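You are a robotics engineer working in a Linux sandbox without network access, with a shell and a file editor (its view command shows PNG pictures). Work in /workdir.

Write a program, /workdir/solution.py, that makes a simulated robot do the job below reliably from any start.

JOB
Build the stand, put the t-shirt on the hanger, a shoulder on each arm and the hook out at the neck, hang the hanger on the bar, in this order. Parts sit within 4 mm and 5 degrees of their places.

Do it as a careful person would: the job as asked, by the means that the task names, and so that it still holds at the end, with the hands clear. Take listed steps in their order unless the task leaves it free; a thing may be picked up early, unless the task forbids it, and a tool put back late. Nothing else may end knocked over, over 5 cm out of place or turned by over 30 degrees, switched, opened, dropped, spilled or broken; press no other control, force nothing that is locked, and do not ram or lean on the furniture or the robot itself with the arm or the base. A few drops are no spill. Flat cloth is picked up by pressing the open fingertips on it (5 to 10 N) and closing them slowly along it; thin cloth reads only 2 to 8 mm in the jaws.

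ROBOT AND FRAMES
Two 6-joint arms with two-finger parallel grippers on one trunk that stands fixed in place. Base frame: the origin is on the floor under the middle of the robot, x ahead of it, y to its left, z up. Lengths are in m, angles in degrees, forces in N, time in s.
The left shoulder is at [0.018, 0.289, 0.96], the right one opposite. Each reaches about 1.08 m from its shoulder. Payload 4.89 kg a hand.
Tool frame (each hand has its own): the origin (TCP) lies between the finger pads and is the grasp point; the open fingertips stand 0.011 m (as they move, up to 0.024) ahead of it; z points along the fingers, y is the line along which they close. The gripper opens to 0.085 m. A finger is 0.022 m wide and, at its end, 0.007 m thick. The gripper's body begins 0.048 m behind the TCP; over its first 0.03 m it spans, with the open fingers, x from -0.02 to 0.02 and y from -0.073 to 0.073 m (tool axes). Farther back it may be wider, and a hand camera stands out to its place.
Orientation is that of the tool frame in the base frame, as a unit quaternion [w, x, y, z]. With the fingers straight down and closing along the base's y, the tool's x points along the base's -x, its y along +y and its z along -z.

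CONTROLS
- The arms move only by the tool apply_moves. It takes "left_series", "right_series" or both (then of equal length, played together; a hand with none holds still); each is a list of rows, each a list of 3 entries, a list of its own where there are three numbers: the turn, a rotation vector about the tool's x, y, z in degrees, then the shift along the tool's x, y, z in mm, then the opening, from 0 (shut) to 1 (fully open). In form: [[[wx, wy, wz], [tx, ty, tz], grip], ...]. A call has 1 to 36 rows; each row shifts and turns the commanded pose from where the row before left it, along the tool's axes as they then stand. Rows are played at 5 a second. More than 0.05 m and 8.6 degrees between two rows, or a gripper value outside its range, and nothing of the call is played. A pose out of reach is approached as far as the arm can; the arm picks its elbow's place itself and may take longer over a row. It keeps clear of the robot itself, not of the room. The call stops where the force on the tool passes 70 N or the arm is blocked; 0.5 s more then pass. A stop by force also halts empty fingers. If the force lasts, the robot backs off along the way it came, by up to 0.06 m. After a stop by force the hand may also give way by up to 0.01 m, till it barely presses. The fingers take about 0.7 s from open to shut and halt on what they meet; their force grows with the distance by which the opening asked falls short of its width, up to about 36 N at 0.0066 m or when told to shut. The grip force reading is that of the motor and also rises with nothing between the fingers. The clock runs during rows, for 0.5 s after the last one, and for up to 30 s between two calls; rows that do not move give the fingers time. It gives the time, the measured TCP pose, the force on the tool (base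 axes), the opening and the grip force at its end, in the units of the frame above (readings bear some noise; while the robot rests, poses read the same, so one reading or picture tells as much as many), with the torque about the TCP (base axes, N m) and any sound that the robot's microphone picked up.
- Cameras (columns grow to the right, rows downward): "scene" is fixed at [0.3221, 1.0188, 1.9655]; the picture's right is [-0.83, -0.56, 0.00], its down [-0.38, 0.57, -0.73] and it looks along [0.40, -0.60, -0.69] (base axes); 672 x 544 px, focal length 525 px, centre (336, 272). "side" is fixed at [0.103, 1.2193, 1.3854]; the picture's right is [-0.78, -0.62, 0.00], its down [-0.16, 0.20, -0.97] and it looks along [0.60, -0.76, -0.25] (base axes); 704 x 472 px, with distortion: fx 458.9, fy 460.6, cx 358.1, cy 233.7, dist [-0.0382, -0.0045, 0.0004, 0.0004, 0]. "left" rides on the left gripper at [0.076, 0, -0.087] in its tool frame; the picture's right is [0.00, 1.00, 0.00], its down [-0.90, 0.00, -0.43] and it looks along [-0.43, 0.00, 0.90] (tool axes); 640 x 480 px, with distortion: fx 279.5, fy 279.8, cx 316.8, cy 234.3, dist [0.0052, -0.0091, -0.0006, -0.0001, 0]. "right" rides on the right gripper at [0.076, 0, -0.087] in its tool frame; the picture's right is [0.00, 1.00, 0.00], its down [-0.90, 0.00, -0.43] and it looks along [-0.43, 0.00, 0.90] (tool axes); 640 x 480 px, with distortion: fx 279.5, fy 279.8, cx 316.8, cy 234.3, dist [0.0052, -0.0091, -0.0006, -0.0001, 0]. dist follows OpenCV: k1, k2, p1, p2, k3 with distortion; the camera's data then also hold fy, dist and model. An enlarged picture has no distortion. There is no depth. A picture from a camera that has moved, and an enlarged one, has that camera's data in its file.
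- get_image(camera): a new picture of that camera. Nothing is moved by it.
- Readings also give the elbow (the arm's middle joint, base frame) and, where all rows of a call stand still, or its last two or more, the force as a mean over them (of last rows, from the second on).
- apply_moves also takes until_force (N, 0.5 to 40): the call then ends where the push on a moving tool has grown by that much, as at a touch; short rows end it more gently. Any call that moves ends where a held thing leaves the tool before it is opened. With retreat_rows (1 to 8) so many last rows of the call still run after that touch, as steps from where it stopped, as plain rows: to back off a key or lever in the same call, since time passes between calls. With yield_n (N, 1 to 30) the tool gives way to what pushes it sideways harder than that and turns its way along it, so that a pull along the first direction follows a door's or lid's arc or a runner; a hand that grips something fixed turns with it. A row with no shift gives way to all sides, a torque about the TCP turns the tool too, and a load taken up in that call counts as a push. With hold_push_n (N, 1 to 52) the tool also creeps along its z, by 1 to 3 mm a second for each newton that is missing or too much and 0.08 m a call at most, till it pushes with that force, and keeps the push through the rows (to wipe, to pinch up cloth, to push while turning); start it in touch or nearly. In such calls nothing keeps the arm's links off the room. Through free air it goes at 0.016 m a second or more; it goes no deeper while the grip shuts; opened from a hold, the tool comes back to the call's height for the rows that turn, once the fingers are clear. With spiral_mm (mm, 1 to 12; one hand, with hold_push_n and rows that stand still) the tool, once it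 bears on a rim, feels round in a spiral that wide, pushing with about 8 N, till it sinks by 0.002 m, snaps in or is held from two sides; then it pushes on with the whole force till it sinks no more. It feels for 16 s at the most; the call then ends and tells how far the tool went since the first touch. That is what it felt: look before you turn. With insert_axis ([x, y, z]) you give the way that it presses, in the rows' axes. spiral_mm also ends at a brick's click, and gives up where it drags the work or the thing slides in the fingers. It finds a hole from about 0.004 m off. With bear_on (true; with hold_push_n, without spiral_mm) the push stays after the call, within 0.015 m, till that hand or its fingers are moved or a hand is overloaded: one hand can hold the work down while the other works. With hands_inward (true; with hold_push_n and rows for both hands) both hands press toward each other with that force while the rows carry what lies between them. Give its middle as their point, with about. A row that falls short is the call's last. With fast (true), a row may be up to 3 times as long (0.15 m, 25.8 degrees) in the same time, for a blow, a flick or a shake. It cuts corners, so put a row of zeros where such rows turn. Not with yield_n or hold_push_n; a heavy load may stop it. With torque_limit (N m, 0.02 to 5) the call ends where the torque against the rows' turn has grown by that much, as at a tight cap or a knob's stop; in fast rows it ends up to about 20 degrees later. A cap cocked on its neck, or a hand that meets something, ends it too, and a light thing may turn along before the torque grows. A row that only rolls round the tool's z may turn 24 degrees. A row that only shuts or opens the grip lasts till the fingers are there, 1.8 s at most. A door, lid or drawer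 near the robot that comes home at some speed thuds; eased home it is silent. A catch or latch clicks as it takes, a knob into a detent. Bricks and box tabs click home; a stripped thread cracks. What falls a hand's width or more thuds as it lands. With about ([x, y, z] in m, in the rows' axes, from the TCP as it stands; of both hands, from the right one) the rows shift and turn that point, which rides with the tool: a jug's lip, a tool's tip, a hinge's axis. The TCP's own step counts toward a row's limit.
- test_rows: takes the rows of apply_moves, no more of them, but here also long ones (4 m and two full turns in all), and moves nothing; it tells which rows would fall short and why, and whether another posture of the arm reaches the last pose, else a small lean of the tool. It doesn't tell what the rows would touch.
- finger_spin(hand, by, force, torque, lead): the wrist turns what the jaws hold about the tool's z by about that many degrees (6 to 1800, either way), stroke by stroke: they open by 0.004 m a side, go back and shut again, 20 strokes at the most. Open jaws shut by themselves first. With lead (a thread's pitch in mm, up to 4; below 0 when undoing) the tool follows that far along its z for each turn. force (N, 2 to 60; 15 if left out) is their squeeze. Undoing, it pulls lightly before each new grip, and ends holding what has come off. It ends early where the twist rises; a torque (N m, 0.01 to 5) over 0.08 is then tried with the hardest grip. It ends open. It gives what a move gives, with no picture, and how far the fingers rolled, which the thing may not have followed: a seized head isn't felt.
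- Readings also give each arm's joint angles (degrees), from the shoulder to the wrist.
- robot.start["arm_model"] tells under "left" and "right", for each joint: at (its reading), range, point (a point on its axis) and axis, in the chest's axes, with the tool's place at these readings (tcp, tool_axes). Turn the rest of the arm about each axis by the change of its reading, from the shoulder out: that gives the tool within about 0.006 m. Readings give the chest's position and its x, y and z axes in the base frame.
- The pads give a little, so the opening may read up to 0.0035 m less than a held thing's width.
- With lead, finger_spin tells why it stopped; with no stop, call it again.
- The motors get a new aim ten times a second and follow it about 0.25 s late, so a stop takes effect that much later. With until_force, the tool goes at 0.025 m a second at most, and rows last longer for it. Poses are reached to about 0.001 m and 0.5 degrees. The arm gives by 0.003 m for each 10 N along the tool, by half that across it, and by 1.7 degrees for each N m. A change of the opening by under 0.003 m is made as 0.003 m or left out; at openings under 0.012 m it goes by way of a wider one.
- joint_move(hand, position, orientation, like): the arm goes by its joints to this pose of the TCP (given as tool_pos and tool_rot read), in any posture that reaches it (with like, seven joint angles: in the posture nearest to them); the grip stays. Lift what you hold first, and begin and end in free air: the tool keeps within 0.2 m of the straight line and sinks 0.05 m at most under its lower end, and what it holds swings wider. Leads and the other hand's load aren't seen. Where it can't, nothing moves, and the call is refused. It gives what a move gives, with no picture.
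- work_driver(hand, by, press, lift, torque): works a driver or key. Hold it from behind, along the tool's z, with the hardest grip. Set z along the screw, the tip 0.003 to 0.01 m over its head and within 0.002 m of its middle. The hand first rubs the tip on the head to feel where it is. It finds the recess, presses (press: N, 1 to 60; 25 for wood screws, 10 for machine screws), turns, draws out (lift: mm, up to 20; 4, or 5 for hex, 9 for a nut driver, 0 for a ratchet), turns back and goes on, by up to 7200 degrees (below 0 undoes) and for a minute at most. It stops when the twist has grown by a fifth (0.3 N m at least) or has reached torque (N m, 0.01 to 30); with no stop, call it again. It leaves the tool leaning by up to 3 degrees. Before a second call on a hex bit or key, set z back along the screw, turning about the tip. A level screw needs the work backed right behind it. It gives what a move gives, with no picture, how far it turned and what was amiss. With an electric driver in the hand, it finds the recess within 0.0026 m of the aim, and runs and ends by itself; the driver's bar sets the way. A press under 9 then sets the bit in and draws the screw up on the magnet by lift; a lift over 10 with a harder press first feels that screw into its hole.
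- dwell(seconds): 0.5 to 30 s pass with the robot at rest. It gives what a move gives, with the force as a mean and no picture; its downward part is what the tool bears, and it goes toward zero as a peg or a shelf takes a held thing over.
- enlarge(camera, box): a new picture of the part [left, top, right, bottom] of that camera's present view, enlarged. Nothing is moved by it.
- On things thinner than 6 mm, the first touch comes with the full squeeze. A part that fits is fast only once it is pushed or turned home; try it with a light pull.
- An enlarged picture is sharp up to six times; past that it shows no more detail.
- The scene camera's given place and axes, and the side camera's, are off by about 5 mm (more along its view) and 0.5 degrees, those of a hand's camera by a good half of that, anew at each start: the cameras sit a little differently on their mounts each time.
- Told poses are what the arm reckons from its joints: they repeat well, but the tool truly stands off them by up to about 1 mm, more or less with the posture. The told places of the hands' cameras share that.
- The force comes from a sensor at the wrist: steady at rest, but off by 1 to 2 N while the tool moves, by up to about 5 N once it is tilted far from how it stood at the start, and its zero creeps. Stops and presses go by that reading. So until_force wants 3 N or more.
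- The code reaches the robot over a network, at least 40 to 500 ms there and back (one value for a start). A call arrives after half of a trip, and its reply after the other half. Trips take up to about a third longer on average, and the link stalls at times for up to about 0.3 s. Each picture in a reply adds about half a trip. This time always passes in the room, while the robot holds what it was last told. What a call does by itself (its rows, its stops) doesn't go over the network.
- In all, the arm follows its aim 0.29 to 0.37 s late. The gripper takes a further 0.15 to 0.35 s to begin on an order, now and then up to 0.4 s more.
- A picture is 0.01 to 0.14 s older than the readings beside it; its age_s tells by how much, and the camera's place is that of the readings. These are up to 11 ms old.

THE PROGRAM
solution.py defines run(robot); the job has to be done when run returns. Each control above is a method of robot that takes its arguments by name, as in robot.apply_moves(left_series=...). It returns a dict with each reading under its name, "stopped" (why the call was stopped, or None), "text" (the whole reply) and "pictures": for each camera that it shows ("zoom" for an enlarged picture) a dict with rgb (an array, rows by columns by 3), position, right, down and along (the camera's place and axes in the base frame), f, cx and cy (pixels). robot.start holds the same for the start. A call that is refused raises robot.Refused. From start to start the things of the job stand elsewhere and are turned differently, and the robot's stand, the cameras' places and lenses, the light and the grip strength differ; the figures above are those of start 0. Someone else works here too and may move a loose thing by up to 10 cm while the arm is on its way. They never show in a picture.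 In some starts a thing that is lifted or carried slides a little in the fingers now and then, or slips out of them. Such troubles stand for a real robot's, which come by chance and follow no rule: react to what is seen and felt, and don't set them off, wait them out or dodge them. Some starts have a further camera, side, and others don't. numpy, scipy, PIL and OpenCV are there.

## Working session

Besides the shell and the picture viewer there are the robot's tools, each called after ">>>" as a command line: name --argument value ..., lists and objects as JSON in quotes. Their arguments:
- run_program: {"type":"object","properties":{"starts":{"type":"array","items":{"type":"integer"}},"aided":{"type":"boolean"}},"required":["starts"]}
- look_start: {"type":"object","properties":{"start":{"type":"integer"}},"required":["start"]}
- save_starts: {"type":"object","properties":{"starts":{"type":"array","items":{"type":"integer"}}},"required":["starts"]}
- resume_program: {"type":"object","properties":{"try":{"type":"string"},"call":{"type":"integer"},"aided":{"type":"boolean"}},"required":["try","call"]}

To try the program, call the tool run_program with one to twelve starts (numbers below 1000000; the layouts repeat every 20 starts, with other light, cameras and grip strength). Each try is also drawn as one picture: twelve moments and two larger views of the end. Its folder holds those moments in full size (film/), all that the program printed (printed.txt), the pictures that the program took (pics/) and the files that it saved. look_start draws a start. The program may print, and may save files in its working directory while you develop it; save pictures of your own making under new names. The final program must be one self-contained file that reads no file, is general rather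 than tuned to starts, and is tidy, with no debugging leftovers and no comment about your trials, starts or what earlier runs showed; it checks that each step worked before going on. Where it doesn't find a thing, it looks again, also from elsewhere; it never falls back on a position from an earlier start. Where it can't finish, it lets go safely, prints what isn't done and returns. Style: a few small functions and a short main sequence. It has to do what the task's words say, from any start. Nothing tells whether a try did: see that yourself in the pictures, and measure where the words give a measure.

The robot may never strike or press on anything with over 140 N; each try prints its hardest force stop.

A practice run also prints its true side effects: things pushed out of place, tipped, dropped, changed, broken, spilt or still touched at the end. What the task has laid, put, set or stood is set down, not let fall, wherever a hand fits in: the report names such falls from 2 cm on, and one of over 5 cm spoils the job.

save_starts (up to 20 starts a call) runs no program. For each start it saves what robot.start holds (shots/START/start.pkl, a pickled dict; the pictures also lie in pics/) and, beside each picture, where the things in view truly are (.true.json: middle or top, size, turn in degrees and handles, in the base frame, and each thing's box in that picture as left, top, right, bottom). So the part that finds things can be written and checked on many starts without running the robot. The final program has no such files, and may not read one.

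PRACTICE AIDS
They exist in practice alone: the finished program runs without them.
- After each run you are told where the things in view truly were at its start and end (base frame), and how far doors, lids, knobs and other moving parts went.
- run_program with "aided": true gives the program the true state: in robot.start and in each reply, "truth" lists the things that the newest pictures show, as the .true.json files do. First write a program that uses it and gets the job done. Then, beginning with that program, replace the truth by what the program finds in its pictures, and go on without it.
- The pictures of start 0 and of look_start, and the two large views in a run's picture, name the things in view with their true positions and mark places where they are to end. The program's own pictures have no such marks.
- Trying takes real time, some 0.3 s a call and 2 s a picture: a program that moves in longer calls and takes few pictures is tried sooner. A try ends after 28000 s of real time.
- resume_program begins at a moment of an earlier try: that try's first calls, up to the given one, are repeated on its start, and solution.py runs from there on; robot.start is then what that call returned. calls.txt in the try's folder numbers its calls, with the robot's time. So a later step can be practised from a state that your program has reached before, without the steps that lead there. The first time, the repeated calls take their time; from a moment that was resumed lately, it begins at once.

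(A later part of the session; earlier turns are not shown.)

View /tmp/m1.png

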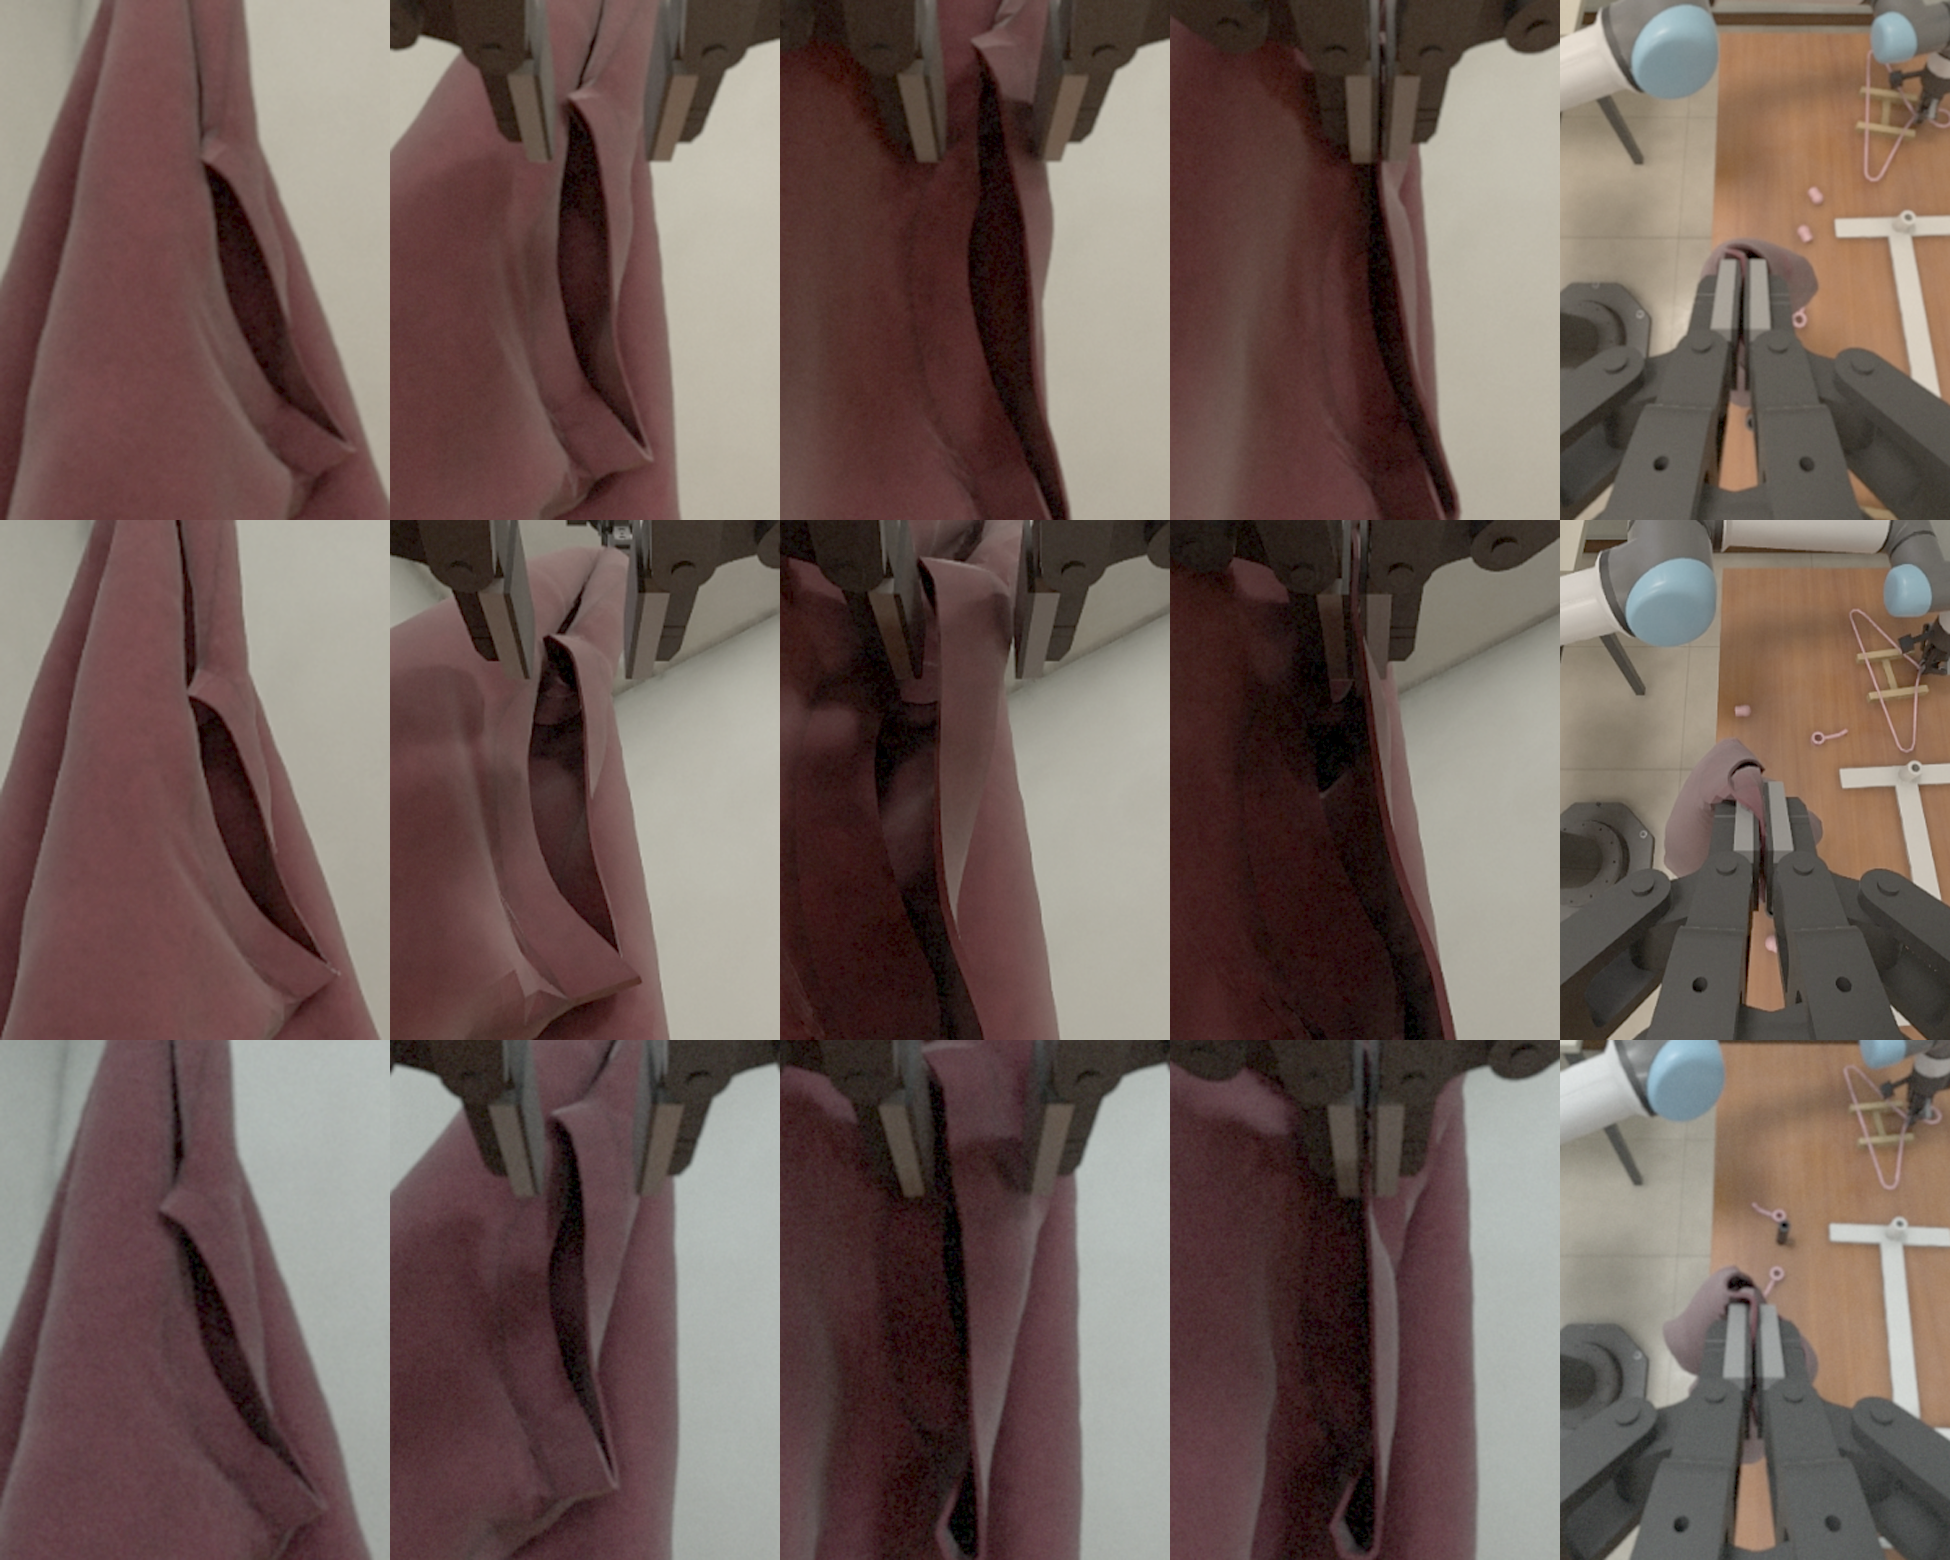

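```bash
cd /workdir; ls; cat src/a_core.py
```

```text
__pycache__
build.sh
dev
exp
pics
runs
shots
solution.py
src
start0
import numpy as np
import cv2
from scipy import ndimage, optimize
from scipy.spatial.transform import Rotation

HANDS = ('left', 'right')
OTHER = {'left': 'right', 'right': 'left'}
SIDE = {'left': 1, 'right': -1}
X, Y, Z = np.eye(3)
SPAN = 0.085


class Failed(Exception):
    """A step did not work."""


def unit(v):
    return np.asarray(v, float) / np.linalg.norm(v)


def turn(axis, degrees):
    return Rotation.from_rotvec(unit(axis) * np.radians(degrees)).as_matrix()


def frame(p, R=np.eye(3)):
    T = np.eye(4)
    T[:3, :3], T[:3, 3] = R, p
    return T


def aim(p, along, camera_side):
    """Tool pose at p with the fingers along `along` and the camera toward `camera_side`."""
    z = unit(along)
    y = unit(np.cross(z, camera_side))
    return frame(p, np.column_stack([np.cross(y, z), y, z]))


def tool(p, yaw=0.0, lean=0.0, roll=0.0):
    """Tool pose: fingers down, leaned by `lean` toward the heading `yaw`, rolled about themselves."""
    return frame(p, turn(Z, yaw) @ turn(Y, 180 - lean) @ turn(Z, roll))


def shifted(T, d):
    return frame(T[:3, 3] + d, T[:3, :3])


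def heading(degrees):
    return np.array([np.cos(np.radians(degrees)), np.sin(np.radians(degrees)), 0.0])


def yaw_of(v):
    return float(np.degrees(np.arctan2(v[1], v[0])))


def wrap(degrees, period=360):
    return (degrees + period / 2) % period - period / 2


def angle_between(A, B):
    return float(np.degrees(Rotation.from_matrix(A[:3, :3].T @ B[:3, :3]).magnitude()))


def blend(A, B, s):
    w = Rotation.from_matrix(A[:3, :3].T @ B[:3, :3]).as_rotvec()
    return frame(A[:3, 3] + s * (B[:3, 3] - A[:3, 3]), A[:3, :3] @ Rotation.from_rotvec(w * s).as_matrix())


def steps_between(A, B, step, swing):
    return max(1, int(np.ceil(max(np.linalg.norm(B[:3, 3] - A[:3, 3]) / step, angle_between(A, B) / swing))))


def rows_of(start, poses, grip):
    rows = []
    for k, T in enumerate(poses):
        D = np.linalg.inv(start) @ T
        rows.append([np.degrees(Rotation.from_matrix(D[:3, :3]).as_rotvec()).tolist(), (D[:3, 3] * 1000).tolist(),
                     float(grip[k] if np.ndim(grip) else grip)])
        start = T
    return rows


class Rig:
    def __init__(self, robot):
        self.robot = robot
        self.now = dict(robot.start)
        self.grip = {h: (1.0 if self.now[h + '_finger_gap'] > 0.08 else 0.0 if self.now[h + '_grip_force'] > 5 else self.now[h + '_finger_gap'] / SPAN) for h in HANDS}

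    def call(self, name, **args):
        reply = getattr(self.robot, name)(**args)
        self.now.update(reply)
        return reply

    def pose(self, hand):
        w, x, y, z = self.now[hand + '_tool_rot']
        return frame(self.now[hand + '_tool_pos'], Rotation.from_quat([x, y, z, w]).as_matrix())

    def gap(self, hand):
        return self.now[hand + '_finger_gap']

    def force(self, hand):
        return np.array(self.now[hand + '_force'])

    def joints(self, hand):
        return np.delete(np.array(self.now[hand + '_joint angles']), 2)

    def play(self, paths, grips=None, **options):
        """Plays equally long lists of poses; returns why it was stopped, or None."""
        self.grip.update(grips or {})
        rows = {h: rows_of(self.pose(h), path, self.grip[h]) for h, path in paths.items()}
        for h in paths:
            self.grip[h] = rows[h][-1][2]
        count = len(next(iter(rows.values())))
        for k in range(0, count, 36):
            reply = self.call('apply_moves', **{h + '_series': r[k:k + 36] for h, r in rows.items()}, **options)
            if reply['stopped']:
                return reply['stopped']
        return None

    def move(self, step=0.04, swing=8.0, rest=0, grips=None, options=None, **goals):
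        """Straight moves through one pose or a list of poses for each hand named."""
        goals = {h: (g if isinstance(g, list) else [g]) for h, g in goals.items()}
        at = {h: self.pose(h) for h in goals}
        paths = {h: [] for h in goals}
        for k in range(len(next(iter(goals.values())))):
            n = max(steps_between(at[h], goals[h][k], step, swing) for h in goals)
            for h in goals:
                paths[h] += [blend(at[h], goals[h][k], (i + 1) / n) for i in range(n)]
                at[h] = goals[h][k]
        for h in goals:
            paths[h] += [at[h]] * rest
        return self.play(paths, grips, **(options or {}))

    def go(self, hand, goal, **args):
        return self.move(**{hand: goal}, **args)

    def jaws(self, hand, opening, rows=3):
        self.play({hand: [self.pose(hand)] * rows}, {hand: opening})
        return self.gap(hand)

    def picture(self, camera, box=None):
        if box is None:
            return self.call('get_image', camera=camera)['pictures'][camera]
        return self.call('enlarge', camera=camera, box=[int(v) for v in box])['pictures']['zoom']
```

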